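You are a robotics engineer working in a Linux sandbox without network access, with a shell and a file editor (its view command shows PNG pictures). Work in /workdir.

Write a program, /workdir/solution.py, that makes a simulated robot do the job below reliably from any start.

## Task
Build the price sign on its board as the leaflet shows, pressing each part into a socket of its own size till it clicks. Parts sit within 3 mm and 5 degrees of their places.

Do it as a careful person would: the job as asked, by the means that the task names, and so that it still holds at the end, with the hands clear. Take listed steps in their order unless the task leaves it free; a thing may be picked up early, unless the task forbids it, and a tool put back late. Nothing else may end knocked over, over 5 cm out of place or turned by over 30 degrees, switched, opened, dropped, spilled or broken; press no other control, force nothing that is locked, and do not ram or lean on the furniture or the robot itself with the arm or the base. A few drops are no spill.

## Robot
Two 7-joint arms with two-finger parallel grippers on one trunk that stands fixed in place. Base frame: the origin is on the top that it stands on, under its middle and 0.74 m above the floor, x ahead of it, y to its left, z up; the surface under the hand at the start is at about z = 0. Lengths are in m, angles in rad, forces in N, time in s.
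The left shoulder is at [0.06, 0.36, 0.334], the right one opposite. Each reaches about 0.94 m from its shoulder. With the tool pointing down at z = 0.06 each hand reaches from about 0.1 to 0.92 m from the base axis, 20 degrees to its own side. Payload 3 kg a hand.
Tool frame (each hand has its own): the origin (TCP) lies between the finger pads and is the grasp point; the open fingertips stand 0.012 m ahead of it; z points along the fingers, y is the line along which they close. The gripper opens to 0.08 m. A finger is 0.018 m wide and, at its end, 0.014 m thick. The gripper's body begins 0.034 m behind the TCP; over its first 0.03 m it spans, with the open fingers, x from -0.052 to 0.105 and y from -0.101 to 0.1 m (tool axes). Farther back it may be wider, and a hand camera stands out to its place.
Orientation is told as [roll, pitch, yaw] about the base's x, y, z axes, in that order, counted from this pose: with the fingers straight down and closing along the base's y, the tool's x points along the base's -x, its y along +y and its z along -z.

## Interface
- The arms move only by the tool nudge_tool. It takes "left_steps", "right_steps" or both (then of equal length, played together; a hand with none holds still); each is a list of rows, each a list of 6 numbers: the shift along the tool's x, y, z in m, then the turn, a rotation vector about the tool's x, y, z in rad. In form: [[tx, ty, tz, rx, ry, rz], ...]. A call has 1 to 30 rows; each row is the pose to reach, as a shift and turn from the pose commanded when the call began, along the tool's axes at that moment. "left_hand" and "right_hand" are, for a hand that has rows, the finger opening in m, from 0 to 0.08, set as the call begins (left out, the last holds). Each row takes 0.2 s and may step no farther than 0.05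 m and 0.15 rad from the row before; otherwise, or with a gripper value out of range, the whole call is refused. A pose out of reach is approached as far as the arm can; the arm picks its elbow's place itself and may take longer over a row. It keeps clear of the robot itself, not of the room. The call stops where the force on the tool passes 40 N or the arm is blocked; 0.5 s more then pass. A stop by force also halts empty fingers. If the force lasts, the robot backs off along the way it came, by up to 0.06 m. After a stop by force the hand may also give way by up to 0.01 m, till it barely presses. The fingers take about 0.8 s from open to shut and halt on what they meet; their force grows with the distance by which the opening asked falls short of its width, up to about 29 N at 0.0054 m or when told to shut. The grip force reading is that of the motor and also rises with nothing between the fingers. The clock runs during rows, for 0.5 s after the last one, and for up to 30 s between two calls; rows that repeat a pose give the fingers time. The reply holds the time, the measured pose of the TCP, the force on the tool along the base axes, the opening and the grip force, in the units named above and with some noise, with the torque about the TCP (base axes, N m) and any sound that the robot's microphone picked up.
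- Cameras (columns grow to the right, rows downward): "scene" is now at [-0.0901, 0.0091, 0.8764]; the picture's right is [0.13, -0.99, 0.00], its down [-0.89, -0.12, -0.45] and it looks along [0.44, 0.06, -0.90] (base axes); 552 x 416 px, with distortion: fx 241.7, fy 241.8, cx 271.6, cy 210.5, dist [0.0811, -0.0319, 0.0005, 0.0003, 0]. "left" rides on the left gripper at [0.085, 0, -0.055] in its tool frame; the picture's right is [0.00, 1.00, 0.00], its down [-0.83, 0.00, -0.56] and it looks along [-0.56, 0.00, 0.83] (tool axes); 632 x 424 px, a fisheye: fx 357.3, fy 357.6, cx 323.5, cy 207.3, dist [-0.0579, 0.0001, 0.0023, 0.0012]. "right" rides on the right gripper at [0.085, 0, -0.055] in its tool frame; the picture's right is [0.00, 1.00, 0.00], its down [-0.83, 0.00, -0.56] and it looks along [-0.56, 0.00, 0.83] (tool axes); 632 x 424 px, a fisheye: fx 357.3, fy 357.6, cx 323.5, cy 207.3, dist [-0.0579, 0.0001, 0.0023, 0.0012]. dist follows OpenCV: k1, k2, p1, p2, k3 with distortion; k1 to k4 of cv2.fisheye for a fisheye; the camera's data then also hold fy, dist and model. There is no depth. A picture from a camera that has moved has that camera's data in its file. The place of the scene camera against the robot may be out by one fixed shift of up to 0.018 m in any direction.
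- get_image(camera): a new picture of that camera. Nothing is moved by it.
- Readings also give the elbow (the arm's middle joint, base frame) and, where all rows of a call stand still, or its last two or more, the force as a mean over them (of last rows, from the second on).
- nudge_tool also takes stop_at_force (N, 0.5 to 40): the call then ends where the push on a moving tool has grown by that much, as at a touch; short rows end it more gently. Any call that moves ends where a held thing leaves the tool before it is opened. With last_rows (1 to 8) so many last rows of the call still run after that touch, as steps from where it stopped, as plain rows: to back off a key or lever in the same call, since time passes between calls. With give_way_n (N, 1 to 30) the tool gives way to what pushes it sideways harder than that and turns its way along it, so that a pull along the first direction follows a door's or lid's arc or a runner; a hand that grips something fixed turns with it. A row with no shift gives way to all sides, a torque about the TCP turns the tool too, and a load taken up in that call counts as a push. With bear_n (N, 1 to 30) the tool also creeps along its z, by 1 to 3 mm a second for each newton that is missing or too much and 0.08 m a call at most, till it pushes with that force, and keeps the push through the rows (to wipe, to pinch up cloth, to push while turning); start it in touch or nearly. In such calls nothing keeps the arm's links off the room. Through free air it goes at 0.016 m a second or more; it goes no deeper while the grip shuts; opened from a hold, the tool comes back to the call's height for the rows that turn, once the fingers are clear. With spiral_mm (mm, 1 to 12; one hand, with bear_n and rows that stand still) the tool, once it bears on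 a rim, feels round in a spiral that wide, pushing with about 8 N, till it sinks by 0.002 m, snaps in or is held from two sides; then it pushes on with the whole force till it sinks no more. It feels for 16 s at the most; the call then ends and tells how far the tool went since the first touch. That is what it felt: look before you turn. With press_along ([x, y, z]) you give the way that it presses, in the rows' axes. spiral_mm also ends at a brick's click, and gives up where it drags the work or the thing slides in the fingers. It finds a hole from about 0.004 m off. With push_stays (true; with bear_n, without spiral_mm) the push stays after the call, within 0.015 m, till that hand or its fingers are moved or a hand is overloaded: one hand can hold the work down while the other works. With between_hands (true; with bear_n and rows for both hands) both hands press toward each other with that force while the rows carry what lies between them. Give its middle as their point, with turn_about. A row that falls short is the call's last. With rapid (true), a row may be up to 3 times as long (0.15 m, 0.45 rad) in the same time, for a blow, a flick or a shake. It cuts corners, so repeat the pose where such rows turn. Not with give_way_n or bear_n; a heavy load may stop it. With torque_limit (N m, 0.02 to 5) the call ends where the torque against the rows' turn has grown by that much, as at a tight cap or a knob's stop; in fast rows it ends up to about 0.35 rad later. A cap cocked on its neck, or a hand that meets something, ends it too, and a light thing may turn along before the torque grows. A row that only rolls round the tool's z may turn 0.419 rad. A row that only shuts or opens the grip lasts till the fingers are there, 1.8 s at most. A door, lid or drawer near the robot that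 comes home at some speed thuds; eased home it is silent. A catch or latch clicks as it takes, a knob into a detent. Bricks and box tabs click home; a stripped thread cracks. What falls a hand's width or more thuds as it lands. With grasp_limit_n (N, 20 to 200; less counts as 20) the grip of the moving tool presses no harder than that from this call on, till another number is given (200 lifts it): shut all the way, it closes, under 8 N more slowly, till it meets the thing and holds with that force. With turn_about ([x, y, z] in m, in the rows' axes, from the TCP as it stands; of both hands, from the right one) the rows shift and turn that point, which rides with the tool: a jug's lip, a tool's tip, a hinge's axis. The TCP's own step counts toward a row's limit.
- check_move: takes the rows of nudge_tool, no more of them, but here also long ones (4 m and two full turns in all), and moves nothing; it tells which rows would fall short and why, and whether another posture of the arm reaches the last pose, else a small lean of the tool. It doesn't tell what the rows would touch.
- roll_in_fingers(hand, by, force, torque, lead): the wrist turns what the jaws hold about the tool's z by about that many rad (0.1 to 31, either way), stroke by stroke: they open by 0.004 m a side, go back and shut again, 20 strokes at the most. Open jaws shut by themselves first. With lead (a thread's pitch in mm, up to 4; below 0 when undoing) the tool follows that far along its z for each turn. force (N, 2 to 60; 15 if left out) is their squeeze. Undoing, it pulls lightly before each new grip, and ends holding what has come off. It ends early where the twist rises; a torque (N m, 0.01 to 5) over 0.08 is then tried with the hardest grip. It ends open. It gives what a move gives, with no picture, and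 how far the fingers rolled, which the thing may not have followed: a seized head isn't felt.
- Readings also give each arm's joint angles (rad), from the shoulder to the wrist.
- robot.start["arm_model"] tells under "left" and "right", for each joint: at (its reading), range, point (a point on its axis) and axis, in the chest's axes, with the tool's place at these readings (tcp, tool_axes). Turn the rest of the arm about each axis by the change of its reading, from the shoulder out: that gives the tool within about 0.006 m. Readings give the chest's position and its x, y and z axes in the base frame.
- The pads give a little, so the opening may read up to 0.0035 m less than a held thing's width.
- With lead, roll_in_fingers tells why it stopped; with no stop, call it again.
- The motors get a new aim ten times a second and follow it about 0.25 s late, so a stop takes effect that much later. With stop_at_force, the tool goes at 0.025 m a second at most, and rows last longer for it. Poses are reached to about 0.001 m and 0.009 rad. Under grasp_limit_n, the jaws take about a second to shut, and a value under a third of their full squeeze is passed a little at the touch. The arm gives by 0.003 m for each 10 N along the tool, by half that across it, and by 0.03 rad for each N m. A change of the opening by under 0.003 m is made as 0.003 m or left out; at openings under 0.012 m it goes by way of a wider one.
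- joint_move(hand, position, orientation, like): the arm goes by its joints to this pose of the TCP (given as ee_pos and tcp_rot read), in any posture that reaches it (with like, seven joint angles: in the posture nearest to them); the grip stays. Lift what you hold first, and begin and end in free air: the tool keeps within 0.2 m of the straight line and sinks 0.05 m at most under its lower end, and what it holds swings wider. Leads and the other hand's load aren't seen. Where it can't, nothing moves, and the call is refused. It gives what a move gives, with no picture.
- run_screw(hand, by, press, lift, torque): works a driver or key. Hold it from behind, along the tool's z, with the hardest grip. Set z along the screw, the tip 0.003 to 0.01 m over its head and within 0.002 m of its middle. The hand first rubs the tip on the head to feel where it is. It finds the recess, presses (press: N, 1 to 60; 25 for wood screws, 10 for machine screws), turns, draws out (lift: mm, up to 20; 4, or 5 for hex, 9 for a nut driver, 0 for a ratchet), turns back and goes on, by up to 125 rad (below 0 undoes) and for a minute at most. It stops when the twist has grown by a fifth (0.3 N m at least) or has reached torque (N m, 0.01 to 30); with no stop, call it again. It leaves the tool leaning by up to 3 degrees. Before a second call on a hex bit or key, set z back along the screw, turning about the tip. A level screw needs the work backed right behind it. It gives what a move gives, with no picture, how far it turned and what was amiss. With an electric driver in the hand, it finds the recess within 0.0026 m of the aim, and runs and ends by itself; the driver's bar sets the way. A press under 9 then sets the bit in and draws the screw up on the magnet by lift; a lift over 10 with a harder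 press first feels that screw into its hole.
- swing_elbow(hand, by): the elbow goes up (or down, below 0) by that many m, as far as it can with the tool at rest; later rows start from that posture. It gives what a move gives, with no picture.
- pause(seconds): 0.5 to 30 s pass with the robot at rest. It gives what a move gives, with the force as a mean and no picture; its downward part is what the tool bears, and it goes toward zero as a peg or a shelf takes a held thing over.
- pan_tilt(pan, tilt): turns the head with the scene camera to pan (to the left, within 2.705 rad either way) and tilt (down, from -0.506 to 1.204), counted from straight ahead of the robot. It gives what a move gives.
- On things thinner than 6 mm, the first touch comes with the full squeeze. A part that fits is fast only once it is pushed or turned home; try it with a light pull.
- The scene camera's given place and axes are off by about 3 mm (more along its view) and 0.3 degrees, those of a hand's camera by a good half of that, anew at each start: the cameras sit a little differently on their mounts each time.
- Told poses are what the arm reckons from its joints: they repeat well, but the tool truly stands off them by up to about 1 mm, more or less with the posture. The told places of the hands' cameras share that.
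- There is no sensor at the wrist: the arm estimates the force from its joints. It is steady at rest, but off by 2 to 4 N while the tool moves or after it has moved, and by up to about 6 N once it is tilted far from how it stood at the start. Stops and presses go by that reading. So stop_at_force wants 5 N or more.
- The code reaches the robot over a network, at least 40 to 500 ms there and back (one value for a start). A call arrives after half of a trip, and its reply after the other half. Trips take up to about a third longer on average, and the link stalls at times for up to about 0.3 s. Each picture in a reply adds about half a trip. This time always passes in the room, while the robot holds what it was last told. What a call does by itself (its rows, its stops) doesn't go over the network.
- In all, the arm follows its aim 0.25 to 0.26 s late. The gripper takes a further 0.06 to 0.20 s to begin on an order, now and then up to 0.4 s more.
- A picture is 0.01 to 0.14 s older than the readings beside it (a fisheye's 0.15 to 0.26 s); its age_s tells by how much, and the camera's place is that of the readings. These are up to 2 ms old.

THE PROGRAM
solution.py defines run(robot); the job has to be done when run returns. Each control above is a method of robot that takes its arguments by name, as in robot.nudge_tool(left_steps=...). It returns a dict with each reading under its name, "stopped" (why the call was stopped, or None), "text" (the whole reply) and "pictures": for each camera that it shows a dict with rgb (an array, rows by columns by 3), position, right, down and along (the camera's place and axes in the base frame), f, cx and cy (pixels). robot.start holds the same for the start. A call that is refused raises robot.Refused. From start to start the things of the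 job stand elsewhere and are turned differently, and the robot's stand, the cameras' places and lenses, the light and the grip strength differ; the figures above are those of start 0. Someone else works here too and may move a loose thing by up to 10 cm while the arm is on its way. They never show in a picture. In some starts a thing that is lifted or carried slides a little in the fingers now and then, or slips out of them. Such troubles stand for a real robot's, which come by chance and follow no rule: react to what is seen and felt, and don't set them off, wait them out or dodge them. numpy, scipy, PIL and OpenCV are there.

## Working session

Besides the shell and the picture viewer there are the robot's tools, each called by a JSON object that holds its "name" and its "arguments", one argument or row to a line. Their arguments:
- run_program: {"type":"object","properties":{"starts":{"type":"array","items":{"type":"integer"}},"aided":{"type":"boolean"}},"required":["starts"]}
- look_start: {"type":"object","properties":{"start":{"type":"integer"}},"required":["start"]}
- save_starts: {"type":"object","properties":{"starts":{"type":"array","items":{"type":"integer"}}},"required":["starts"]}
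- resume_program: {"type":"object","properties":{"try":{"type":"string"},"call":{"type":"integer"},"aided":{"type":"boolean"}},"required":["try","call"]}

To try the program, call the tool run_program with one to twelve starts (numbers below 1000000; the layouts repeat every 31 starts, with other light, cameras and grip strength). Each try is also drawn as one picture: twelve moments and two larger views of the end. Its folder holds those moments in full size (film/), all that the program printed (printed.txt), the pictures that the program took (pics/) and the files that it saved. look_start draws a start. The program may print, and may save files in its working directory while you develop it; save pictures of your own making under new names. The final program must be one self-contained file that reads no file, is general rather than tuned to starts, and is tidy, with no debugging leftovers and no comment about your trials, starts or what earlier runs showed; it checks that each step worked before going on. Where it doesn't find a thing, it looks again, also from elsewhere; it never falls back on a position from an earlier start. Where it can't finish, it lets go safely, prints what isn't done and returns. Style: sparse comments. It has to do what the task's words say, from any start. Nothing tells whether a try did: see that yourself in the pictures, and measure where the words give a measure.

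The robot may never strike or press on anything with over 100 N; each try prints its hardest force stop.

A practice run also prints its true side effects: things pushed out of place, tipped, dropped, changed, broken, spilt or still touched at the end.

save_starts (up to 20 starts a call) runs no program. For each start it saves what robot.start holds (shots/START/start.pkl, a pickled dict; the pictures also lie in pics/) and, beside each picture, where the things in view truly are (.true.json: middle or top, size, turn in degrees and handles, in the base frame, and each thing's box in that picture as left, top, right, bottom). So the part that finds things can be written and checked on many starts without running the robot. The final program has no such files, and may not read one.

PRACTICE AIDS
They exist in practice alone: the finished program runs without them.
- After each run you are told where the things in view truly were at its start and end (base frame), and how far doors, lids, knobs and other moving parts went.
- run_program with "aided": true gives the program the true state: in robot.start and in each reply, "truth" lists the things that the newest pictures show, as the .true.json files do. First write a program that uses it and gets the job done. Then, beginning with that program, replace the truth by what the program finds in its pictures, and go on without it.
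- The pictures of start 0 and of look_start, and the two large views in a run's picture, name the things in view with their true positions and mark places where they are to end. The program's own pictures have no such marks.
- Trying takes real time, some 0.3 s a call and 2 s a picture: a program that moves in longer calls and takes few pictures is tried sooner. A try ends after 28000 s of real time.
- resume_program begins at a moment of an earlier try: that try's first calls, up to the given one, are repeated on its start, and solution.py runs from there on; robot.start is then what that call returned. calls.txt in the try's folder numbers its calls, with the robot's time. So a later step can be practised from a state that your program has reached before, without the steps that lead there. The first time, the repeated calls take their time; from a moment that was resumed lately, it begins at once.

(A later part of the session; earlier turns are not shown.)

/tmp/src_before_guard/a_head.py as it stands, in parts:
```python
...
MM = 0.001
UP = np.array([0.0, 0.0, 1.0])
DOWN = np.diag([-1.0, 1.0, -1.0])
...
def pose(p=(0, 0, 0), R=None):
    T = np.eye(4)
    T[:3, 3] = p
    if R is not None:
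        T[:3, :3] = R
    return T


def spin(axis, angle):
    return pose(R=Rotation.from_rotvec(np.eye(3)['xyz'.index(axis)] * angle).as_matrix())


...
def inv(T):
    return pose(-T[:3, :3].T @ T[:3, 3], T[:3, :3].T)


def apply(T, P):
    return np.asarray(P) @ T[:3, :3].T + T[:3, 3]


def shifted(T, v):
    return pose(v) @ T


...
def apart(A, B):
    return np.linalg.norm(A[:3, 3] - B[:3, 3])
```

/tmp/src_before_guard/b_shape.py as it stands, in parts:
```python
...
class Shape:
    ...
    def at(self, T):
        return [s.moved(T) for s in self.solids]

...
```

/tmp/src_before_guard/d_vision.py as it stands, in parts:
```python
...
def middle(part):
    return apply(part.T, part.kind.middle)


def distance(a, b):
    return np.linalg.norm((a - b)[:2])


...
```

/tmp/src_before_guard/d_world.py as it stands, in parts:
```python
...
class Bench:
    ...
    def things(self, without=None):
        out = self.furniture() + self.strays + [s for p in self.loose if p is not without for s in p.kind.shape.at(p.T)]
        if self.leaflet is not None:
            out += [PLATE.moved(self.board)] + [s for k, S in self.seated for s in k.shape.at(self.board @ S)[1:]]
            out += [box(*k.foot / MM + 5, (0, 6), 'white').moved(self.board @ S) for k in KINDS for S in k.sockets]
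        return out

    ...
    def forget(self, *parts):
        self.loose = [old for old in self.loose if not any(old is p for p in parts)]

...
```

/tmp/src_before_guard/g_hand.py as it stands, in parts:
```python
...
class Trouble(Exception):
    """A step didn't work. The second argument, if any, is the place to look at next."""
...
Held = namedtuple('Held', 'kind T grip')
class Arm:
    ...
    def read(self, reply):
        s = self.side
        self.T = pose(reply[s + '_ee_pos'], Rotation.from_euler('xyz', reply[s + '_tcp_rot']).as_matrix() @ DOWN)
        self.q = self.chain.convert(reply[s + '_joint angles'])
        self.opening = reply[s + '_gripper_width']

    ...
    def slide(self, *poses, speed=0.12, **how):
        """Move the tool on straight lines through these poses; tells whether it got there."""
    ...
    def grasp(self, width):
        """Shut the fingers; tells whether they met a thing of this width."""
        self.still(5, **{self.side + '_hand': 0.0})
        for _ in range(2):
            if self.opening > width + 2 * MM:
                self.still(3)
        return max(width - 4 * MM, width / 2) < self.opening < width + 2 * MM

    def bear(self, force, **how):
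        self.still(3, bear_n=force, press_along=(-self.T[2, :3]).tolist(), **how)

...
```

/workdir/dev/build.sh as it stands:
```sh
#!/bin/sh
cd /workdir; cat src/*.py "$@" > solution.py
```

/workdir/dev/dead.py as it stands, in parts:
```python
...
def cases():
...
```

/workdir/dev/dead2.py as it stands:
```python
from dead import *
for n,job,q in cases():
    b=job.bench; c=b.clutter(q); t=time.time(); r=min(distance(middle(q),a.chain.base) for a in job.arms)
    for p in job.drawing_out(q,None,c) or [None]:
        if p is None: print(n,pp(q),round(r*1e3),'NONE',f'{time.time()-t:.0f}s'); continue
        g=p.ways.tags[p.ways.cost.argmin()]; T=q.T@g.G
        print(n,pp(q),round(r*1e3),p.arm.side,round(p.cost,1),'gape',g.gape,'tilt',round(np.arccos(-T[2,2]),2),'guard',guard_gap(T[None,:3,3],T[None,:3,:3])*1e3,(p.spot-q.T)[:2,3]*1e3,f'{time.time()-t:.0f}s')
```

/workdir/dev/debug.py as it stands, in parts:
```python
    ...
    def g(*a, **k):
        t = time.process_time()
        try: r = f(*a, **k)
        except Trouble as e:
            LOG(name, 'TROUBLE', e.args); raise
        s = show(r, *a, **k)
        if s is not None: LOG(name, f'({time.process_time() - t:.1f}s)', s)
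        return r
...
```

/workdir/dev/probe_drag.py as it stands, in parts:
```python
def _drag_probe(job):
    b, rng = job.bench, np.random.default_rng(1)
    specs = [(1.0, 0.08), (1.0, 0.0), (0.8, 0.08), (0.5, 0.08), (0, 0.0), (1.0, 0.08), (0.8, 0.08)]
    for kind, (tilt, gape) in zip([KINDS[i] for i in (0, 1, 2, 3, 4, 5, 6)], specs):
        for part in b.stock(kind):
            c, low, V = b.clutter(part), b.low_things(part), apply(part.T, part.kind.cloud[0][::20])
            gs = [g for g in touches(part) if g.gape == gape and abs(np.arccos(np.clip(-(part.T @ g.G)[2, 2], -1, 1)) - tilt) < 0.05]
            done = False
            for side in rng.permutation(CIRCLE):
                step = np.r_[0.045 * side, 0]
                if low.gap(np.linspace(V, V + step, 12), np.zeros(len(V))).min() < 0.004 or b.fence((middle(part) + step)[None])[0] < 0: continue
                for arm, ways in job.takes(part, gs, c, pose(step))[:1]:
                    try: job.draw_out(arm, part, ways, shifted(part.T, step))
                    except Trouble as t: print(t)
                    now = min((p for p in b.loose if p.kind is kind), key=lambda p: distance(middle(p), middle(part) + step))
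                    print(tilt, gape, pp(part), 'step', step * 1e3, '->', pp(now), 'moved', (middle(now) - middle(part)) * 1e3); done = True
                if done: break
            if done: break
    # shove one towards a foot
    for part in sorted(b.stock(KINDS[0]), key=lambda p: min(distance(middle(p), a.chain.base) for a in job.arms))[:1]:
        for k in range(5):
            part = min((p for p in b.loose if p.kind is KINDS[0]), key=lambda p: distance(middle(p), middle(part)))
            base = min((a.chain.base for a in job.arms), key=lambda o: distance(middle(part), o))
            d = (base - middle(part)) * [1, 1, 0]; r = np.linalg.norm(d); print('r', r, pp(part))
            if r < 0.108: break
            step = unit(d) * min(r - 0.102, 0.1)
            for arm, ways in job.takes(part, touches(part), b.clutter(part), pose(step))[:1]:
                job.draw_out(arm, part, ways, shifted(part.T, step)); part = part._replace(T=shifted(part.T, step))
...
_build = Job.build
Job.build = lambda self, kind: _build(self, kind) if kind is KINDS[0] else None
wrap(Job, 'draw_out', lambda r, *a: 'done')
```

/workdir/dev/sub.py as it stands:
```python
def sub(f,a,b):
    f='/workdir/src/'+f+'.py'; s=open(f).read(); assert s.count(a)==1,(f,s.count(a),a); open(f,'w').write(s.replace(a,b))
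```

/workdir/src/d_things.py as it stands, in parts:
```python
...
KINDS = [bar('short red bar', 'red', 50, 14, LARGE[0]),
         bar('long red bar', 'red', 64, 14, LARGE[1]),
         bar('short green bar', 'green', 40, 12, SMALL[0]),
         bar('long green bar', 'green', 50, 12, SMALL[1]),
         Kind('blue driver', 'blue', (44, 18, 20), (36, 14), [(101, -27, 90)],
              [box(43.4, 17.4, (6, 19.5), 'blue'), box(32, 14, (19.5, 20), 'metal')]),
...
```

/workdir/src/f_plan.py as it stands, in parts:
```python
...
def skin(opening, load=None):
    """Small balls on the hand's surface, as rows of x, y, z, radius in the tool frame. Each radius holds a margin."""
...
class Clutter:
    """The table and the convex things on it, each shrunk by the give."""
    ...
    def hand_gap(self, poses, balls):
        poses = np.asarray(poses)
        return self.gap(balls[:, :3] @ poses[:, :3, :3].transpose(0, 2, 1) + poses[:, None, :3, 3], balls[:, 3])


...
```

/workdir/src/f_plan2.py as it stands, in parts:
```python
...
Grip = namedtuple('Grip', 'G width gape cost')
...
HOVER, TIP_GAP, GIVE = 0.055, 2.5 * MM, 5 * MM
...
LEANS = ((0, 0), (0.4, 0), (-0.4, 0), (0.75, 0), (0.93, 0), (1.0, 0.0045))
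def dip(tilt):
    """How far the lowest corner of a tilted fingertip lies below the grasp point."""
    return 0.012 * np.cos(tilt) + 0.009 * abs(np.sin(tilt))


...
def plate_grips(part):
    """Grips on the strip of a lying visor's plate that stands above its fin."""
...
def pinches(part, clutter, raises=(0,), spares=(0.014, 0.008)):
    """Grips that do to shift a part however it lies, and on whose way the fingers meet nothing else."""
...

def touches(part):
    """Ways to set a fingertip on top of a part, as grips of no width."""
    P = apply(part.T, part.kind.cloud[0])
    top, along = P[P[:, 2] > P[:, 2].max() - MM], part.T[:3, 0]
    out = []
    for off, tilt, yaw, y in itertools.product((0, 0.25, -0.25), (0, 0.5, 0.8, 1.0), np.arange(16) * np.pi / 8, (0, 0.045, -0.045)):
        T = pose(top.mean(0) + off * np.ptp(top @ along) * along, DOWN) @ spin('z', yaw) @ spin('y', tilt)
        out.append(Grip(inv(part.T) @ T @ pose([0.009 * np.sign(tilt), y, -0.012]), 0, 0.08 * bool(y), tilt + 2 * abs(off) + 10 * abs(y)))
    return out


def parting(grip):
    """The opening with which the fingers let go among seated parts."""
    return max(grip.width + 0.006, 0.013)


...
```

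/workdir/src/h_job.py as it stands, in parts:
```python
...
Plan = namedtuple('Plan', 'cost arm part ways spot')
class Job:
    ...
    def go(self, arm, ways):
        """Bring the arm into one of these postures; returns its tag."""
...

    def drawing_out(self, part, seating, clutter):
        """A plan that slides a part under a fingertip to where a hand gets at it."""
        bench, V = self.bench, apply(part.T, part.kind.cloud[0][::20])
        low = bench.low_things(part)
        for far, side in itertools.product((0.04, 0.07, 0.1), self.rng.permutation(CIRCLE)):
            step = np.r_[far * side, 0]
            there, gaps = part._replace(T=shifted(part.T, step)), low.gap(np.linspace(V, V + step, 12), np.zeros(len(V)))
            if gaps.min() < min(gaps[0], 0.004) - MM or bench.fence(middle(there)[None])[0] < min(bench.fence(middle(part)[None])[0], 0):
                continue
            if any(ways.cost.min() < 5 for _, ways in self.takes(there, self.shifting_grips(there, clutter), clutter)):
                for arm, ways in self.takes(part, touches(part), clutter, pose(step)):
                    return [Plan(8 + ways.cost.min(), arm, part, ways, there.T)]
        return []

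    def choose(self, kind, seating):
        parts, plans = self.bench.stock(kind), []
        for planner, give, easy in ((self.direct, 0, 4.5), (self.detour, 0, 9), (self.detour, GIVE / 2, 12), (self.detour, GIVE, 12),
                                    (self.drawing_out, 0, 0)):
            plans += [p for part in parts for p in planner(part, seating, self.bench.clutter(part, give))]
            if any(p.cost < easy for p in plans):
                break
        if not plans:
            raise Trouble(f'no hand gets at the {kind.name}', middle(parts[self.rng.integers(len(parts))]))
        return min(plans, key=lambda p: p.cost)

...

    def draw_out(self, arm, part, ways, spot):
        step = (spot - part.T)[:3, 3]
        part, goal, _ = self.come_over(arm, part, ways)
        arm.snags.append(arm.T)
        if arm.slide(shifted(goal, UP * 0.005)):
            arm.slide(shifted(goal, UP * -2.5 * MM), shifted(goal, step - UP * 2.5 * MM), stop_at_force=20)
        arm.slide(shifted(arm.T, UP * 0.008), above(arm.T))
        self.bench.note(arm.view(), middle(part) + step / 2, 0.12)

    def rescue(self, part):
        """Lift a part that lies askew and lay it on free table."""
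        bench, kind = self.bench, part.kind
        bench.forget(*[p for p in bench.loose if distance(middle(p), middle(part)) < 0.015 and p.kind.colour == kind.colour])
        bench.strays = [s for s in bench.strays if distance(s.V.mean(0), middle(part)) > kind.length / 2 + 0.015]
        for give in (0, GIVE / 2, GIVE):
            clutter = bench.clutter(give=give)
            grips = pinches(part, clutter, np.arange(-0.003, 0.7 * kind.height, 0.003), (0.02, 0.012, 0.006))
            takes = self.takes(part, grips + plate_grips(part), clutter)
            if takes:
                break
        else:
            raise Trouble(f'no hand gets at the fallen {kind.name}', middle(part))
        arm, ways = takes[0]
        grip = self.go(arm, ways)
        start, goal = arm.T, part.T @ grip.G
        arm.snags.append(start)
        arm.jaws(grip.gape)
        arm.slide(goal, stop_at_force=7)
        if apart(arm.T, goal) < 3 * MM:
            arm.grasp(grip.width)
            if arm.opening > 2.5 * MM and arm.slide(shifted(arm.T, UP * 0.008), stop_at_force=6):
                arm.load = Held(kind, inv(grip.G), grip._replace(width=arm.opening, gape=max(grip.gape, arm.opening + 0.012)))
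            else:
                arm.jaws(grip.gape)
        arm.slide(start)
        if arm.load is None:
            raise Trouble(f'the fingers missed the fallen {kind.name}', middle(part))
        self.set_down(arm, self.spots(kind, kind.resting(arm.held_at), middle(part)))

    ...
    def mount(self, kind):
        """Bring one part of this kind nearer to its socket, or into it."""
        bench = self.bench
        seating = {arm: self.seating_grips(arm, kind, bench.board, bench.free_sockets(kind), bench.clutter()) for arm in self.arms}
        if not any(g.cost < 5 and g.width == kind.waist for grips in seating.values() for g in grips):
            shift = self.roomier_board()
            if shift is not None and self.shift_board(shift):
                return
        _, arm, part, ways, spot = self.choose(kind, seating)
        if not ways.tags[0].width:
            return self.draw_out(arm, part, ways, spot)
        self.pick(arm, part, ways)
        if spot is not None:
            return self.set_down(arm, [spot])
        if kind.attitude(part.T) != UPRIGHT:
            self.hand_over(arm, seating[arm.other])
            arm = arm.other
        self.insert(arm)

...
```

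```bash
cd /workdir; grep -n -B5 'draw_out' runs/028_start10/log.txt | grep -E 'nudge|draw_out' | sed -E 's/q=\[[^]]*\]//; s/\{.(left|right)_steps.: //' | cut -c1-220 | head -60
```

```text
34-23 [83] nudge_tool '4 rows to [ 3.33 -1.18 87.77 -4.9  -0.    4.43]'} -> t=61.6 p=[197.1 540.2  32.8]  F=[-0.1, 0.3, 0.7] w=0.0799 g=0.1 
35-24 [85] nudge_tool '3 rows to [-28.19 -17.86 -30.56   2.68  -2.    -0.44]', 'stop_at_force': 20} -> t=64.6 p=[239.1 555.7  25.7]  F=[0.5, -0.2, 0.7] w=0.0799 g=0.0 
36-25 [87] nudge_tool '5 rows to [  0.     0.   -91.67   0.     0.     0.  ]'} -> t=66.5 p=[292.8 610.6  75.6]  F=[1.4, -0.7, -0.1] w=0.0799 g=0.2 
39:   # draw_out (1.6s) done
44-30 [97] nudge_tool '4 rows to [ 4.33 -2.94 89.24  2.43  3.    1.02]'} -> t=75.8 p=[402.5 515.9  32.8]  F=[1.2, -0.9, 0.9] w=0.0 g=23.1 
45-31 [99] nudge_tool '3 rows to [ 10.94 -31.35  31.2   -1.83  -7.01  -3.27]', 'stop_at_force': 20} -> t=78.5 p=[413.8 488.1  27.9]  F=[0.5, -1.0, 2.3] w=0.0 g=0.2 stopped in row 3 (left hand): the force on the tool pass
46-32 [100] nudge_tool '5 rows to [  0.     0.   -91.67   0.     0.     0.  ]'} -> t=80.5 p=[442.9 559.   77.7]  F=[1.2, -1.7, 0.7] w=0.0 g=0.2  stops so far: 1, the hardest at 40 N
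49:   # draw_out (2.0s) done
56-38 [111] nudge_tool '4 rows to [ 2.62  1.25 74.67 -5.3  -3.    2.23]'} -> t=92.5 p=[372.  -14.8  31.3]  F=[-0.5, -0.7, 1.1] w=0.0799 g=0.1  stops so far: 1, the hardest at 40 N
57-39 [113] nudge_tool '3 rows to [  7.48 -42.07  17.57   6.14  -0.     0.83]', 'stop_at_force': 20} -> t=95.6 p=[339.  -46.4  24.2]  F=[-1.2, 0.1, -0.3] w=0.0799 g=0.0  stops so far: 1, the hardest at 40 N
58-40 [115] nudge_tool '5 rows to [  0.   -0.  -78.3   0.    0.    0. ]'} -> t=97.5 p=[390.  -67.1  78.9]  F=[-2.0, -0.8, 0.2] w=0.0799 g=0.1  stops so far: 1, the hardest at 40 N
61:   # draw_out (1.4s) done
68-46 [125] nudge_tool '3 rows to [ 1.86 -0.25 57.94  2.42  3.   -4.44]'} -> t=109.0 p=[446.5  30.5  31.4]  F=[1.1, -0.6, 0.5] w=0.0799 g=0.0  stops so far: 1, the hardest at 40 N
69-47 [128] nudge_tool '3 rows to [-18.82 -42.07  -2.    -5.46  -3.     0.84]', 'stop_at_force': 20} -> t=112.0 p=[447.3 -14.8  26. ]  F=[1.2, 2.5, 6.0] w=0.0799 g=0.0  stops so far: 1, the hardest at 40 N
70-48 [129] nudge_tool '4 rows to [  0.     0.   -62.71   0.     0.     0.  ]'} -> t=113.7 p=[474.2 -27.5  79.4]  F=[0.3, -1.2, 0.0] w=0.0799 g=0.0  stops so far: 1, the hardest at 40 N
73:   # draw_out (1.6s) done
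80-55 [140] nudge_tool '3 rows to [ 0.47  1.69 49.97 -2.   -0.01 -8.08]'} -> t=126.8 p=[ 171.5 -163.1   36.8]  F=[0.0, -0.9, 1.5] w=0.0 g=22.1  stops so far: 1, the hardest at 40 N
81-56 [141] nudge_tool '3 rows to [ 42.05 -16.42   7.62  -3.    -0.    -0.08]', 'stop_at_force': 20} -> t=128.7 p=[ 169.3 -154.1   32.1]  F=[-0.1, -0.3, 2.2] w=0.0 g=0.1 stopped in row 2 (left hand): the force on the too
82-57 [142] nudge_tool '3 rows to [  0.   0. -55.   0.   0.   0.]'} -> t=130.2 p=[ 168.7 -154.2   87.3]  F=[-0.5, -1.2, 0.9] w=0.0 g=0.0  stops so far: 2, the hardest at 40 N
85:   # draw_out (1.2s) done
91-63 [155] nudge_tool '4 rows to [  6.05   0.93  91.22  48.02   1.95 -32.84]'} -> t=144.2 p=[317.2 510.5  33.4]  F=[1.3, -1.1, 0.4] w=0.0799 g=0.1  stops so far: 2, the hardest at 40 N
92-64 [158] nudge_tool '3 rows to [14.91 19.21 38.28  5.31 -5.   -4.66]', 'stop_at_force': 20} -> t=147.2 p=[276.2 493.9  25.9]  F=[0.7, -0.7, -0.3] w=0.0799 g=0.0  stops so far: 2, the hardest at 40 N
93-65 [160] nudge_tool '5 rows to [  0.    -0.   -91.67   0.     0.     0.  ]'} -> t=149.1 p=[326.4 551.5  75.3]  F=[0.9, -0.4, 0.8] w=0.0799 g=0.1  stops so far: 2, the hardest at 40 N
96:   # draw_out (1.8s) done
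101-69 [173] nudge_tool '4 rows to [ 3.72 -0.93 76.05 -3.17  1.    0.16]'} -> t=157.0 p=[387.3 418.   34.9]  F=[-0.4, 0.1, 0.5] w=0.0799 g=0.1  stops so far: 2, the hardest at 40 N
102-70 [175] nudge_tool '3 rows to [-17.52 -40.59  -8.13  -2.17  -1.     0.17]', 'stop_at_force': 20} -> t=159.9 p=[428.8 401.4  28.3]  F=[-0.6, -0.4, 2.1] w=0.0799 g=0.1  stops so far: 2, the hardest at 40 N
103-71 [177] nudge_tool '5 rows to [ -0.    -0.   -79.02   0.     0.     0.  ]'} -> t=161.8 p=[469.  442.3  83.6]  F=[0.9, -1.1, -0.4] w=0.0799 g=0.0  stops so far: 2, the hardest at 40 N
106:   # draw_out (0.8s) done
111-75 [189] nudge_tool '4 rows to [ 3.74  1.24 89.6   6.34 -2.02 -7.9 ]'} -> t=168.9 p=[231.2 420.2  32.8]  F=[-0.6, -0.8, 0.4] w=0.0799 g=0.1  stops so far: 2, the hardest at 40 N
112-76 [191] nudge_tool '3 rows to [ 13.97 -18.46  35.07   0.51   1.99   2.89]', 'stop_at_force': 20} -> t=171.2 p=[212.4 418.4  27.5]  F=[-2.1, -1.1, 0.3] w=0.0799 g=0.2 stopped in row 3 (left hand): the force on the to
113-77 [193] nudge_tool '5 rows to [ -0.     0.   -91.67   0.     0.     0.  ]'} -> t=173.1 p=[283.8 389.9  77.3]  F=[-0.8, -1.4, 0.4] w=0.0799 g=0.2  stops so far: 3, the hardest at 40 N
116:   # draw_out (1.1s) done
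121-81 [204] nudge_tool '4 rows to [ 4.48  0.65 88.67 -4.6   1.    1.67]'} -> t=179.7 p=[216.6 414.5  33.6]  F=[-1.4, -0.8, 0.6] w=0.0799 g=0.0  stops so far: 3, the hardest at 40 N
122-82 [206] nudge_tool '3 rows to [  9.95 -16.6   30.56   1.29  -0.    -2.11]', 'stop_at_force': 20} -> t=182.1 p=[186.9 412.   25.3]  F=[-2.5, -1.4, 0.3] w=0.0799 g=0.0  left hand out of reach, approached as far as the
123-83 [208] nudge_tool '5 rows to [  0.     0.   -91.67   0.     0.     0.  ]'} -> t=183.2 p=[187.1 412.1  25.4]  F=[-2.5, -1.4, 0.3] w=0.0799 g=0.1  left hand out of reach, approached as far as the arm can: row 1 (row 
126:   # draw_out (0.7s) done
132-88 [220] nudge_tool '4 rows to [  12.64    0.79   84.37  141.43    1.92 -138.6 ]'} -> t=192.4 p=[210.4 425.2  33.6]  F=[-0.9, -0.5, 0.3] w=0.0799 g=0.1  stops so far: 3, the hardest at 40 N
133-89 [223] nudge_tool '3 rows to [17.66 -9.35 28.89  0.53 -3.   -0.51]', 'stop_at_force': 20} -> t=194.6 p=[196.  425.2  28.2]  F=[-3.0, -0.7, 7.3] w=0.0799 g=0.1 stopped in row 3 (left hand): the force on the tool cha
134-90 [225] nudge_tool '5 rows to [  0.     0.   -78.88   0.     0.     0.  ]'} -> t=196.4 p=[252.3 413.9  81.8]  F=[-0.4, -0.5, -0.2] w=0.0799 g=0.1  stops so far: 3, the hardest at 40 N
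137:   # draw_out (1.2s) done
143-95 [241] nudge_tool '4 rows to [ 3.4   0.03 74.9  -3.05  2.    1.02]'} -> t=208.0 p=[216.5 421.6  33.3]  F=[1.4, -2.0, 0.9] w=0.0799 g=0.0  stops so far: 3, the hardest at 40 N
144-96 [243] nudge_tool '3 rows to [ 13.87 -14.06  24.56   2.66  -5.     0.32]', 'stop_at_force': 20} -> t=210.4 p=[186.9 420.4  29.5]  F=[4.7, 0.3, 5.0] w=0.0795 g=0.1  stops so far: 3, the hardest at 40 N
145-97 [245] nudge_tool '5 rows to [  0.    -0.   -78.86   0.     0.     0.  ]'} -> t=211.5 p=[187.  420.4  29.5]  F=[4.7, 0.1, 5.2] w=0.0795 g=0.1  right hand out of reach, approached as far as the arm can: row 1 (row 1
148:   # draw_out (0.8s) done
156-104 [263] nudge_tool '5 rows to [ 11.96   1.17 101.51 110.33  -4.07 -71.8 ]'} -> t=226.8 p=[188.2 383.   32.5]  F=[-1.1, -0.6, 0.3] w=0.0 g=23.8  stops so far: 3, the hardest at 40 N
157-105 [266] nudge_tool '3 rows to [11.26  0.8  30.35  4.43  3.    0.38]', 'stop_at_force': 20} -> t=228.8 p=[171.8 381.   28. ]  F=[2.5, 0.1, 9.7] w=0.0 g=23.2  left hand out of reach, approached as far as the arm can:
158-106 [267] nudge_tool '5 rows to [  0.     0.   -91.67   0.     0.     0.  ]'} -> t=230.0 p=[169.7 380.5  28.8]  F=[-1.6, -1.2, 0.6] w=0.0 g=23.6  left hand out of reach, approached as far as the arm can: row 1 (row 1
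161:   # draw_out (0.9s) done
```

```bash
cd /workdir; grep -n -i -E 'force on|passed|stopped' runs/028_start*/log.txt | grep -v "stop_at_force': 12" | sed -E 's/q=\[[^]]*\]//' | cut -c1-330 | head
```

```text
runs/028_start10/log.txt:45:31 [99] nudge_tool {'left_steps': '3 rows to [ 10.94 -31.35  31.2   -1.83  -7.01  -3.27]', 'stop_at_force': 20} -> t=78.5 p=[413.8 488.1  27.9]  F=[0.5, -1.0, 2.3] w=0.0 g=0.2 stopped in row 3 (left hand): the force on the tool passed its limit at 40 N (the readings are from after the stop); the comma
runs/028_start10/log.txt:81:56 [141] nudge_tool {'left_steps': '3 rows to [ 42.05 -16.42   7.62  -3.    -0.    -0.08]', 'stop_at_force': 20} -> t=128.7 p=[ 169.3 -154.1   32.1]  F=[-0.1, -0.3, 2.2] w=0.0 g=0.1 stopped in row 2 (left hand): the force on the tool passed its limit at 40 N (the readings are from after the stop); the
runs/028_start10/log.txt:112:76 [191] nudge_tool {'left_steps': '3 rows to [ 13.97 -18.46  35.07   0.51   1.99   2.89]', 'stop_at_force': 20} -> t=171.2 p=[212.4 418.4  27.5]  F=[-2.1, -1.1, 0.3] w=0.0799 g=0.2 stopped in row 3 (left hand): the force on the tool passed its limit at 40 N (the readings are from after the stop); th
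runs/028_start10/log.txt:133:89 [223] nudge_tool {'left_steps': '3 rows to [17.66 -9.35 28.89  0.53 -3.   -0.51]', 'stop_at_force': 20} -> t=194.6 p=[196.  425.2  28.2]  F=[-3.0, -0.7, 7.3] w=0.0799 g=0.1 stopped in row 3 (left hand): the force on the tool changed by as much as was asked; the commanded pose now lies on the row's
runs/028_start10/log.txt:204:136 [345] nudge_tool {'right_steps': '3 rows to [0. 0. 0. 0. 0. 0.]', 'bear_n': 25, 'press_along': [-0.011999712002073594, 8.673617379884035e-19, 0.9999280008639959], 'spiral_mm': 3} -> t=293.2 p=[310.7 265.6  37.1]  F=[0.3, 1.3, 2.7] w=0.0133 g=30.6 stopped in row 3 (right hand): it sank and bears a
runs/028_start10/log.txt:253:167 [411] nudge_tool {'right_steps': '3 rows to [0. 0. 0. 0. 0. 0.]', 'bear_n': 25, 'press_along': [0.008999878500492074, -0.002999874001004395, 0.9999550004589978], 'spiral_mm': 3} -> t=352.4 p=[378.8 265.7  36.8]  F=[0.6, -1.0, 1.7] w=0.0133 g=30.3 stopped in row 3 (right hand): it sank and bears a
runs/028_start10/log.txt:327:214 [519] nudge_tool {'right_steps': '3 rows to [0. 0. 0. 0. 0. 0.]', 'bear_n': 25, 'press_along': [0.008999878500492072, 0.004999776668903321, 0.9999470008056613], 'spiral_mm': 3} -> t=444.1 p=[242.5 264.9  38.1]  F=[0.3, 0.8, 2.8] w=0.0133 g=30.3 stopped in row 3 (right hand): it sank and bears aga
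runs/028_start4/log.txt:58:40 [105] nudge_tool {'right_steps': '3 rows to [ 16.95 -31.74  28.01  -4.67  -3.01  -3.21]', 'stop_at_force': 20} -> t=81.4 p=[ 250.1 -441.4   26.3]  F=[-0.5, -0.6, -0.6] w=0.0799 g=0.0 stopped in row 3 (right hand): the force on the tool passed its limit at 40 N (the readings are from after the stop);
runs/028_start4/log.txt:67:46 [113] nudge_tool {'right_steps': '3 rows to [11.73 42.37 14.65  4.11 -1.   -3.87]', 'stop_at_force': 20} -> t=88.8 p=[ 433.8 -346.9   27.2]  F=[-1.3, -0.6, 4.2] w=0.0799 g=0.1 stopped in row 2 (right hand): the force on the tool changed by as much as was asked; the commanded pose now lies on the row
runs/028_start4/log.txt:78:53 [124] nudge_tool {'right_steps': '3 rows to [  0.86 -45.1    7.46  -2.     3.     0.03]', 'stop_at_force': 20} -> t=99.6 p=[ 361.6 -177.3   32.9]  F=[-0.1, -1.4, 1.2] w=0.0004 g=0.1 stopped in row 2 (right hand): the force on the tool passed its limit at 40 N (the readings are from after the stop); 
```

```bash
cd /workdir/dev; python3 - <<'E'
from sub import sub
sub('h_job','''            arm.slide(shifted(goal, UP * -2.5 * MM), shifted(goal, step - UP * 2.5 * MM), stop_at_force=20)
''','''            arm.bear(6)
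            arm.slide(shifted(arm.T, step), speed=0.02, bear_n=6, press_along=(-arm.T[2, :3]).tolist())
''')
s=open('probe_drag.py').read()
s=s.replace("Job.build = lambda self, kind: _build(self, kind) if kind is KINDS[0] else None","Job.build = lambda self, kind: None").replace("[:1]:\n        for k in range(5)","[:0]:\n        for k in range(5)")
s=s.replace("for kind, (tilt, gape) in zip([KINDS[i] for i in (0, 1, 2, 3, 4, 5, 6)], specs):","for kind, (tilt, gape) in zip([KINDS[i] for i in (0, 1, 2, 3, 4, 5, 6, 1, 2, 3, 0)], specs + [(1.0, 0.08)] * 4):")
open('probe_drag.py','w').write(s)
E
cd ..; dev/build.sh dev/logged.py dev/debug.py dev/probe_drag.py; python3 -c "import solution"
```

```text
(no output)
```

{"name": "run_program", "arguments": {
  "starts": [10,4],
  "aided": true
}}

```text
start 10: the program ran to its end; ended at 245 s after 113 calls; force stops 1, the hardest at 40 N; side effects: none; picture: runs/029_start10/film.png
truly, at the start (base frame, m): sign board middle [0.325, 0.2, 0.012], turned -90.0 degrees; short red bar middle [0.267, 0.438, 0.007], turned 40.0 degrees; short red bar middle [0.204, 0.373, 0.007], turned -152.0 degrees; short red bar middle [0.229, 0.502, 0.007], turned -137.0 degrees; long red bar middle [0.474, 0.151, 0.007], turned 64.0 degrees; long red bar middle [0.397, 0.512, 0.007], turned 166.0 degrees; long red bar middle [0.473, 0.5, 0.007], turned 36.0 degrees; long red bar middle [0.467, 0.264, 0.007], turned 150.0 degrees; short green bar middle [0.382, -0.095, 0.006], turned 168.0 degrees; short green bar middle [0.384, 0.027, 0.006], turned 76.0 degrees; short green bar middle [0.094, 0.127, 0.006], turned -57.0 degrees; long green bar middle [0.464, 0.072, 0.006], turned 148.0 degrees; long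 green bar middle [0.23, -0.079, 0.006], turned -102.0 degrees; long green bar middle [0.177, 0.149, 0.006], turned 149.0 degrees; long green bar middle [0.51, -0.214, 0.006], turned 151.0 degrees; yellow dot middle [0.346, 0.476, 0.007], turned -120.0 degrees
truly, at the end (base frame, m): sign board middle [0.325, 0.2, 0.012], turned -90.0 degrees; short red bar middle [0.267, 0.438, 0.007], turned 40.0 degrees; short red bar middle [0.204, 0.373, 0.007], turned -152.0 degrees; short red bar middle [0.229, 0.502, 0.007], turned -137.0 degrees; long red bar middle [0.474, 0.151, 0.007], turned 64.0 degrees; long red bar middle [0.407, 0.487, 0.007], turned 166.0 degrees; long red bar middle [0.473, 0.5, 0.007], turned 36.0 degrees; long red bar middle [0.466, 0.26, 0.007], turned 150.0 degrees; short green bar middle [0.382, -0.095, 0.006], turned 168.0 degrees; short green bar middle [0.386, 0.022, 0.006], turned 76.0 degrees; short green bar middle [0.094, 0.127, 0.006], turned -57.0 degrees; long green bar middle [0.464, 0.033, 0.006], turned 148.0 degrees; long green bar middle [0.23, -0.079, 0.006], turned -102.0 degrees; long green bar middle [0.177, 0.149, 0.006], turned 149.0 degrees; long green bar middle [0.486, -0.205, 0.006], turned 151.0 degrees; yellow dot middle [0.346, 0.476, 0.007], turned -120.0 degrees
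1.0 0.08 short red bar/0 [227.29 501.73   7.  ] -137 s=0.74 step [41.57 17.22  0.  ] -> short red bar/0 [228.28 501.49   7.  ] -137 s=0.72 moved [ 0.99 -0.24 -0.  ]
1.0 0.0 long red bar/0 [395.38 510.89   7.  ] 76 s=0.76 step [ 17.22 -41.57   0.  ] -> long red bar/0 [406.39 485.67   7.  ] 76 s=0.74 moved [ 11.01 -25.22  -0.  ]
0.8 0.08 short green bar/0 [381.51  27.19   6.  ] 75 s=0.75 step [-31.82 -31.82   0.  ] -> short green bar/0 [384.97  22.14   6.  ] 76 s=0.69 moved [ 3.47 -5.04  0.  ]
0.5 0.08 long green bar/0 [462.96  72.18   6.  ] 58 s=0.78 step [ -0. -45.   0.] -> long green bar/0 [464.18  32.56   6.  ] 58 s=0.71 moved [  1.22 -39.61  -0.  ]
0 0.0 blue driver/1 [ 171.06 -163.81   10.  ] 149 s=0.62 step [-17.22  41.57   0.  ] -> blue driver/1 [ 158.19 -127.55   10.  ] 150 s=0.57 moved [-12.87  36.26  -0.  ]
1.0 0.08 yellow dot/0 [346.02 474.94   7.  ] 147 s=0.63 step [-41.57 -17.22   0.  ] -> yellow dot/0 [345.17 475.87   7.  ] 153 s=0.65 moved [-0.85  0.93  0.  ]
0.8 0.08 visor/0 [417.71 371.94   5.67] -7 s=0.80 step [ 41.57 -17.22   0.  ] -> visor/0 [419.48 372.37   5.67] -6 s=0.75 moved [ 1.77  0.42 -0.  ]
1.0 0.08 long red bar/0 [466.98 262.59   7.  ] 60 s=0.83 step [ -0. -45.   0.] -> long red bar/0 [467.36 259.66   7.  ] 60 s=0.82 moved [ 0.39 -2.94 -0.  ]
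1.0 0.08 short green bar/0 [381.14 -94.52   6.  ] 168 s=0.73 step [ 41.57 -17.22   0.  ] -> short green bar/0 [381.71 -94.87   6.  ] 168 s=0.80 moved [ 0.57 -0.35  0.  ]
1.0 0.08 long green bar/0 [ 507.83 -214.      6.  ] 61 s=0.77 step [-41.57  17.22   0.  ] -> long green bar/0 [ 485.61 -203.96    6.  ] 61 s=0.78 moved [-22.21  10.04  -0.  ]
1.0 0.08 short red bar/0 [227.98 502.21   7.  ] -137 s=0.80 step [ 31.82 -31.82   0.  ] -> short red bar/0 [267.73 437.27   7.  ] 40 s=0.82 moved [ 39.75 -64.93  -0.  ]
Not done: 3 x short red bar, 4 x long red bar, 3 x short green bar, 4 x long green bar, 1 x blue driver, 1 x yellow dot, 2 x visor

start 4: the program ran to its end; ended at 185 s after 108 calls; force stops 1, the hardest at 40 N; side effects: none; picture: runs/029_start4/film.png
truly, at the start (base frame, m): sign board middle [0.295, 0.003, 0.012], turned -90.0 degrees; short red bar middle [0.288, 0.215, 0.007], turned -7.0 degrees; short red bar middle [0.148, 0.127, 0.007], turned 62.0 degrees; short red bar middle [0.459, -0.017, 0.007], turned 72.0 degrees; long red bar middle [0.366, 0.215, 0.007], turned -137.0 degrees; long red bar middle [0.068, 0.171, 0.007], turned -58.0 degrees; long red bar middle [0.447, 0.322, 0.007], turned -17.0 degrees; long red bar middle [0.497, 0.09, 0.007], turned 161.0 degrees; short green bar middle [0.293, -0.192, 0.006], turned -24.0 degrees; short green bar middle [0.464, -0.398, 0.006], turned 98.0 degrees; short green bar middle [0.266, -0.374, 0.006], turned 5.0 degrees; long green bar middle [0.09, -0.065, 0.006], turned -32.0 degrees; long green bar middle [0.439, -0.305, 0.006], turned -17.0 degrees; long green bar middle [0.437, -0.214, 0.006], turned -122.0 degrees; long green bar middle [0.457, -0.136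, 0.006], turned 54.0 degrees; yellow dot middle [0.267, 0.338, 0.007], turned -28.0 degrees
truly, at the end (base frame, m): sign board middle [0.295, 0.003, 0.012], turned -90.0 degrees; short red bar middle [0.288, 0.215, 0.007], turned -7.0 degrees; short red bar middle [0.148, 0.127, 0.007], turned 62.0 degrees; short red bar middle [0.458, -0.02, 0.007], turned 71.0 degrees; long red bar middle [0.366, 0.214, 0.007], turned -137.0 degrees; long red bar middle [0.068, 0.171, 0.007], turned -58.0 degrees; long red bar middle [0.447, 0.322, 0.007], turned -17.0 degrees; long red bar middle [0.503, 0.088, 0.007], turned 161.0 degrees; short green bar middle [0.293, -0.192, 0.006], turned -24.0 degrees; short green bar middle [0.464, -0.398, 0.006], turned 98.0 degrees; short green bar middle [0.257, -0.382, 0.006], turned 6.0 degrees; long green bar middle [0.09, -0.065, 0.006], turned -32.0 degrees; long green bar middle [0.439, -0.348, 0.006], turned -17.0 degrees; long green bar middle [0.437, -0.214, 0.006], turned -122.0 degrees; long green bar middle [0.457, -0.136, 0.006], turned 54.0 degrees; yellow dot middle [0.232, 0.421, 0.007], turned -15.0 degrees
1.0 0.08 short red bar/0 [458.49 -17.56   7.  ] 72 s=0.78 step [ -0. -45.   0.] -> short red bar/0 [459.59 -20.74   7.  ] 70 s=0.77 moved [ 1.1  -3.18  0.  ]
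1.0 0.0 long red bar/0 [496.66  90.08   7.  ] 71 s=0.74 step [-41.57  17.22   0.  ] -> long red bar/0 [505.68  87.07   7.  ] 71 s=0.80 moved [ 9.02 -3.01 -0.  ]
0.8 0.08 short green bar/0 [ 264.63 -374.62    6.  ] 6 s=0.85 step [-31.82 -31.82   0.  ] -> short green bar/0 [ 256.73 -382.13    6.  ] 6 s=0.74 moved [-7.9  -7.51 -0.  ]
0.5 0.08 long green bar/0 [ 438.31 -305.55    6.  ] -107 s=0.83 step [ -0. -45.   0.] -> long green bar/0 [ 438.51 -348.74    6.  ] -107 s=0.67 moved [  0.2  -43.18   0.  ]
0 0.0 blue driver/1 [ 358.35 -167.84   10.  ] 104 s=0.62 step [ -0. -45.   0.] -> blue driver/1 [ 364.37 -201.19   10.  ] 104 s=0.54 moved [  6.03 -33.36   0.  ]
1.0 0.08 yellow dot/0 [265.87 336.3    7.  ] -118 s=0.62 step [-41.57 -17.22   0.  ] -> yellow dot/0 [230.19 421.59   7.  ] -112 s=0.65 moved [-35.68  85.29  -0.  ]
0.8 0.08 visor/0 [349.22 337.54   5.67] -12 s=0.95 step [ 41.57 -17.22   0.  ] -> visor/0 [352.64 333.13   5.67] -10 s=0.54 moved [ 3.42 -4.41  0.  ]
1.0 0.08 long red bar/0 [365.69 214.29   7.  ] 133 s=0.81 step [ 31.82 -31.82   0.  ] -> long red bar/0 [366.02 213.88   7.  ] 133 s=0.82 moved [ 0.33 -0.41  0.  ]
1.0 0.08 short green bar/0 [ 464.06 -397.88    6.  ] 98 s=0.81 step [ 0. 45.  0.] -> short green bar/0 [ 464.09 -397.27    6.  ] 99 s=0.76 moved [0.03 0.6  0.  ]
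1.0 0.08 long green bar/0 [ 437.52 -213.78    6.  ] 148 s=0.81 step [-17.22 -41.57   0.  ] -> long green bar/0 [ 437.54 -213.06    6.  ] 148 s=0.83 moved [ 0.02  0.72 -0.  ]
1.0 0.08 short red bar/0 [460.53 -21.1    7.  ] 71 s=0.82 step [ 0. 45.  0.] -> short red bar/0 [458.67 -19.52   7.  ] 71 s=0.70 moved [-1.86  1.58  0.  ]
Not done: 3 x short red bar, 4 x long red bar, 3 x short green bar, 4 x long green bar, 1 x blue driver, 1 x yellow dot, 2 x visor
```

```bash
cd /workdir/dev; python3 - <<'E'
import re
from sub import sub
f='/workdir/src/f_plan2.py'; s=open(f).read()
a=s.index('def touches(part)'); b=s.index('def parting(grip)')
s=s[:a]+'''def sweeps(part):
    """Wide open grips beside a part, in which one finger sweeps it over to the other. Their width is not known."""
    itself, hand, out = Clutter(part.kind.shape.at(part.T), floor=-1.0), skin(0.08), []
    along = part.T[:3, 0] * [1, 1, 0]
    for off, (tilt, lift), yaw, aside in itertools.product((0, 0.2, -0.2, 0.36, -0.36), LEANS, np.arange(24) * np.pi / 12,
                                                           (0.029, -0.029, 0.02, -0.02)):
        T = pose(middle(part) + off * part.kind.length * along, DOWN) @ spin('z', yaw) @ spin('y', tilt) @ pose([0, aside, -0.005])
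        T[2, 3] = lift + dip(tilt) + TIP_GAP
        if itself.hand_gap([T, T @ pose([0, 0, -0.012]), T @ pose([0, 0, -0.024])], hand).min() > MM:
            out.append(Grip(inv(part.T) @ T, 0, 0.08, abs(tilt) + 150 * lift + 2 * abs(off) + 2 * abs(T[:3, 1] @ along)))
    return out


'''+s[b:]
open(f,'w').write(s)
f='/workdir/src/h_job.py'; s=open(f).read()
a=s.index('    def drawing_out('); b=s.index('    def choose(')
s=s[:a]+'''    def sweeping(self, part, _, clutter):
        """Plans that get a part out of a tight place."""
        return [Plan(8 + ways.cost.min(), arm, part, ways, None) for arm, ways in self.takes(part, sweeps(part), clutter)]

'''+s[b:]
a=s.index('    def draw_out('); b=s.index('    def rescue(')
s=s[:a]+s[b:]
open(f,'w').write(s)
sub('h_job','''        for planner, give, easy in ((self.direct, 0, 4.5), (self.detour, 0, 9), (self.detour, GIVE / 2, 12), (self.detour, GIVE, 12),
                                    (self.drawing_out, 0, 0)):
''','''        for planner, give, easy in ((self.direct, 0, 4.5), (self.detour, 0, 9), (self.detour, GIVE / 2, 12), (self.detour, GIVE, 12),
                                    (self.sweeping, 0, 15), (self.sweeping, GIVE, 0)):
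''')
sub('h_job','''            return self.draw_out(arm, part, ways, spot)''','''            return self.fetch(arm, part, ways)''')
sub('h_job','''        bench, kind = self.bench, part.kind
        bench.forget(*[p for p in bench.loose if distance(middle(p), middle(part)) < 0.015 and p.kind.colour == kind.colour])
        bench.strays = [s for s in bench.strays if distance(s.V.mean(0), middle(part)) > kind.length / 2 + 0.015]
        for give in (0, GIVE / 2, GIVE):
            clutter = bench.clutter(give=give)
            grips = pinches(part, clutter, np.arange(-0.003, 0.7 * kind.height, 0.003), (0.02, 0.012, 0.006))
            takes = self.takes(part, grips + plate_grips(part), clutter)
            if takes:
                break
        else:
            raise Trouble(f'no hand gets at the fallen {kind.name}', middle(part))
        arm, ways = takes[0]
        grip = self.go(arm, ways)
''','''        bench, kind = self.bench, part.kind
        bench.forget(*[p for p in bench.loose if distance(middle(p), middle(part)) < 0.015 and p.kind.colour == kind.colour])
        bench.strays = [s for s in bench.strays if distance(s.V.mean(0), middle(part)) > kind.length / 2 + 0.015]
        for give in (0, GIVE / 2, GIVE):
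            clutter = bench.clutter(give=give)
            grips = pinches(part, clutter, np.arange(-0.003, 0.7 * kind.height, 0.003), (0.02, 0.012, 0.006))
            for arm, ways in self.takes(part, grips + plate_grips(part), clutter) or self.takes(part, sweeps(part), clutter):
                return self.fetch(arm, part, ways)
        raise Trouble(f'no hand gets at the fallen {kind.name}', middle(part))

    def fetch(self, arm, part, ways):
        """Shut the fingers on a part, however it then sits in them, and lay it on free table."""
        kind, grip = part.kind, self.go(arm, ways)
''')
sub('h_job','''        arm.slide(goal, stop_at_force=7)
        if apart(arm.T, goal) < 3 * MM:
            arm.grasp(grip.width)
            if arm.opening > 2.5 * MM and arm.slide(shifted(arm.T, UP * 0.008), stop_at_force=6):
                arm.load = Held(kind, inv(grip.G), grip._replace(width=arm.opening, gape=max(grip.gape, arm.opening + 0.012)))
''','''        arm.slide(goal, stop_at_force=7)
        self.bench.forget(part)
        if apart(arm.T, goal) < 3 * MM:
            arm.grasp(grip.width)
            if arm.opening > 2.5 * MM and arm.slide(shifted(arm.T, UP * 0.008), stop_at_force=6):
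                T = inv(grip.G)
                T[1, 3] -= 0 if grip.width else apply(T, kind.middle)[1]
                arm.load = Held(kind, T, grip._replace(width=arm.opening, gape=max(grip.gape, arm.opening + 0.012)))
''')
sub('h_job',"raise Trouble(f'the fingers missed the fallen {kind.name}', middle(part))","raise Trouble(f'the fingers did not get hold of the {kind.name}', middle(part))")
s=open('dead2.py').read().replace('job.drawing_out(q,None,c)','job.sweeping(q,None,c)[:1]').replace(",(p.spot-q.T)[:2,3]*1e3",",'cost',round(g.cost,1),'skew',round(np.degrees(np.arcsin(abs(g.G[0,1]))))")
open('dead2.py','w').write(s)
E
python3 dead2.py
```

```text
10 short red bar/0 [161.02 306.29   7.  ] -163 s=0.73 114 NONE 3s
4 short green bar/0 [ 179.23 -339.85    6.  ] 35 s=1.00 121 right 10.9 gape 0.08 tilt 0.93 guard [25.41] cost 2.3 skew 20 2s
10 short red bar/0 [186.88 284.36   7.  ] -133 s=1.00 148 right 11.3 gape 0.08 tilt 0.4 guard [9.22] cost 1.5 skew 32 2s
18 short green bar/0 [ 111.61 -275.19    6.  ] -82 s=1.00 99 right 13.3 gape 0.08 tilt 1.0 guard [6.81] cost 3.2 skew 23 2s
24 yellow dot/0 [119.52 275.39   7.  ] 73 s=1.00 103 left 13.5 gape 0.08 tilt 1.0 guard [6.19] cost 3.5 skew 32 3s
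26 short red bar/0 [ 45.26 249.72   7.  ] -34 s=1.00 111 right 14.0 gape 0.08 tilt 0.4 guard [1.5] cost 2.0 skew 26 2s
30 short green bar/0 [ 154.47 -313.96    6.  ] -58 s=1.00 105 right 14.0 gape 0.08 tilt 0.93 guard [4.51] cost 3.3 skew 58 3s
9 long green bar/0 [ 113.07 -276.37    6.  ] 159 s=1.00 99 NONE 2s
25 yellow dot/0 [118.95 439.12   7.  ] 80 s=1.00 99 NONE 3s
27 short green bar/0 [ 140.77 -309.94    6.  ] 98 s=1.00 95 right 15.1 gape 0.08 tilt 1.0 guard [1.66] cost 3.6 skew 38 2s
29 long red bar/0 [163.39 332.38   7.  ] -87 s=1.00 107 left 11.9 gape 0.08 tilt 0.93 guard [9.23] cost 2.5 skew 27 3s
29 long green bar/0 [  89.68 -253.99    6.  ] -49 s=1.00 110 right 13.0 gape 0.08 tilt 1.0 guard [13.78] cost 4.0 skew 56 3s
```

```bash
cd /workdir/dev; cat > dead3.py <<'E'
from dead import *
ims=[]
for i,(n,job,q) in enumerate(cases()):
    if i not in (0,7,8,9): continue
    b=job.bench; im=np.full((500,500,3),255,np.uint8); c=middle(q)
    def px(P): return np.int32(np.c_[250-(P[:,1]-c[1])*1e3,250-(P[:,0]-c[0])*1e3])
    for s in b.things():
        if s.V[:,2].min()<0.03 and np.ptp(s.V[:,:2])<1: cv2.polylines(im,[cv2.convexHull(px(s.V))],True,(0,0,0),1)
    for s in q.kind.shape.at(q.T): cv2.polylines(im,[cv2.convexHull(px(s.V))],True,(0,0,255),2)
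    ims.append(im)
cv2.imwrite('m0.png',np.vstack([np.hstack(ims[:2]),np.hstack(ims[2:])]))
E
python3 dead3.py
```

```text
(no output)
```

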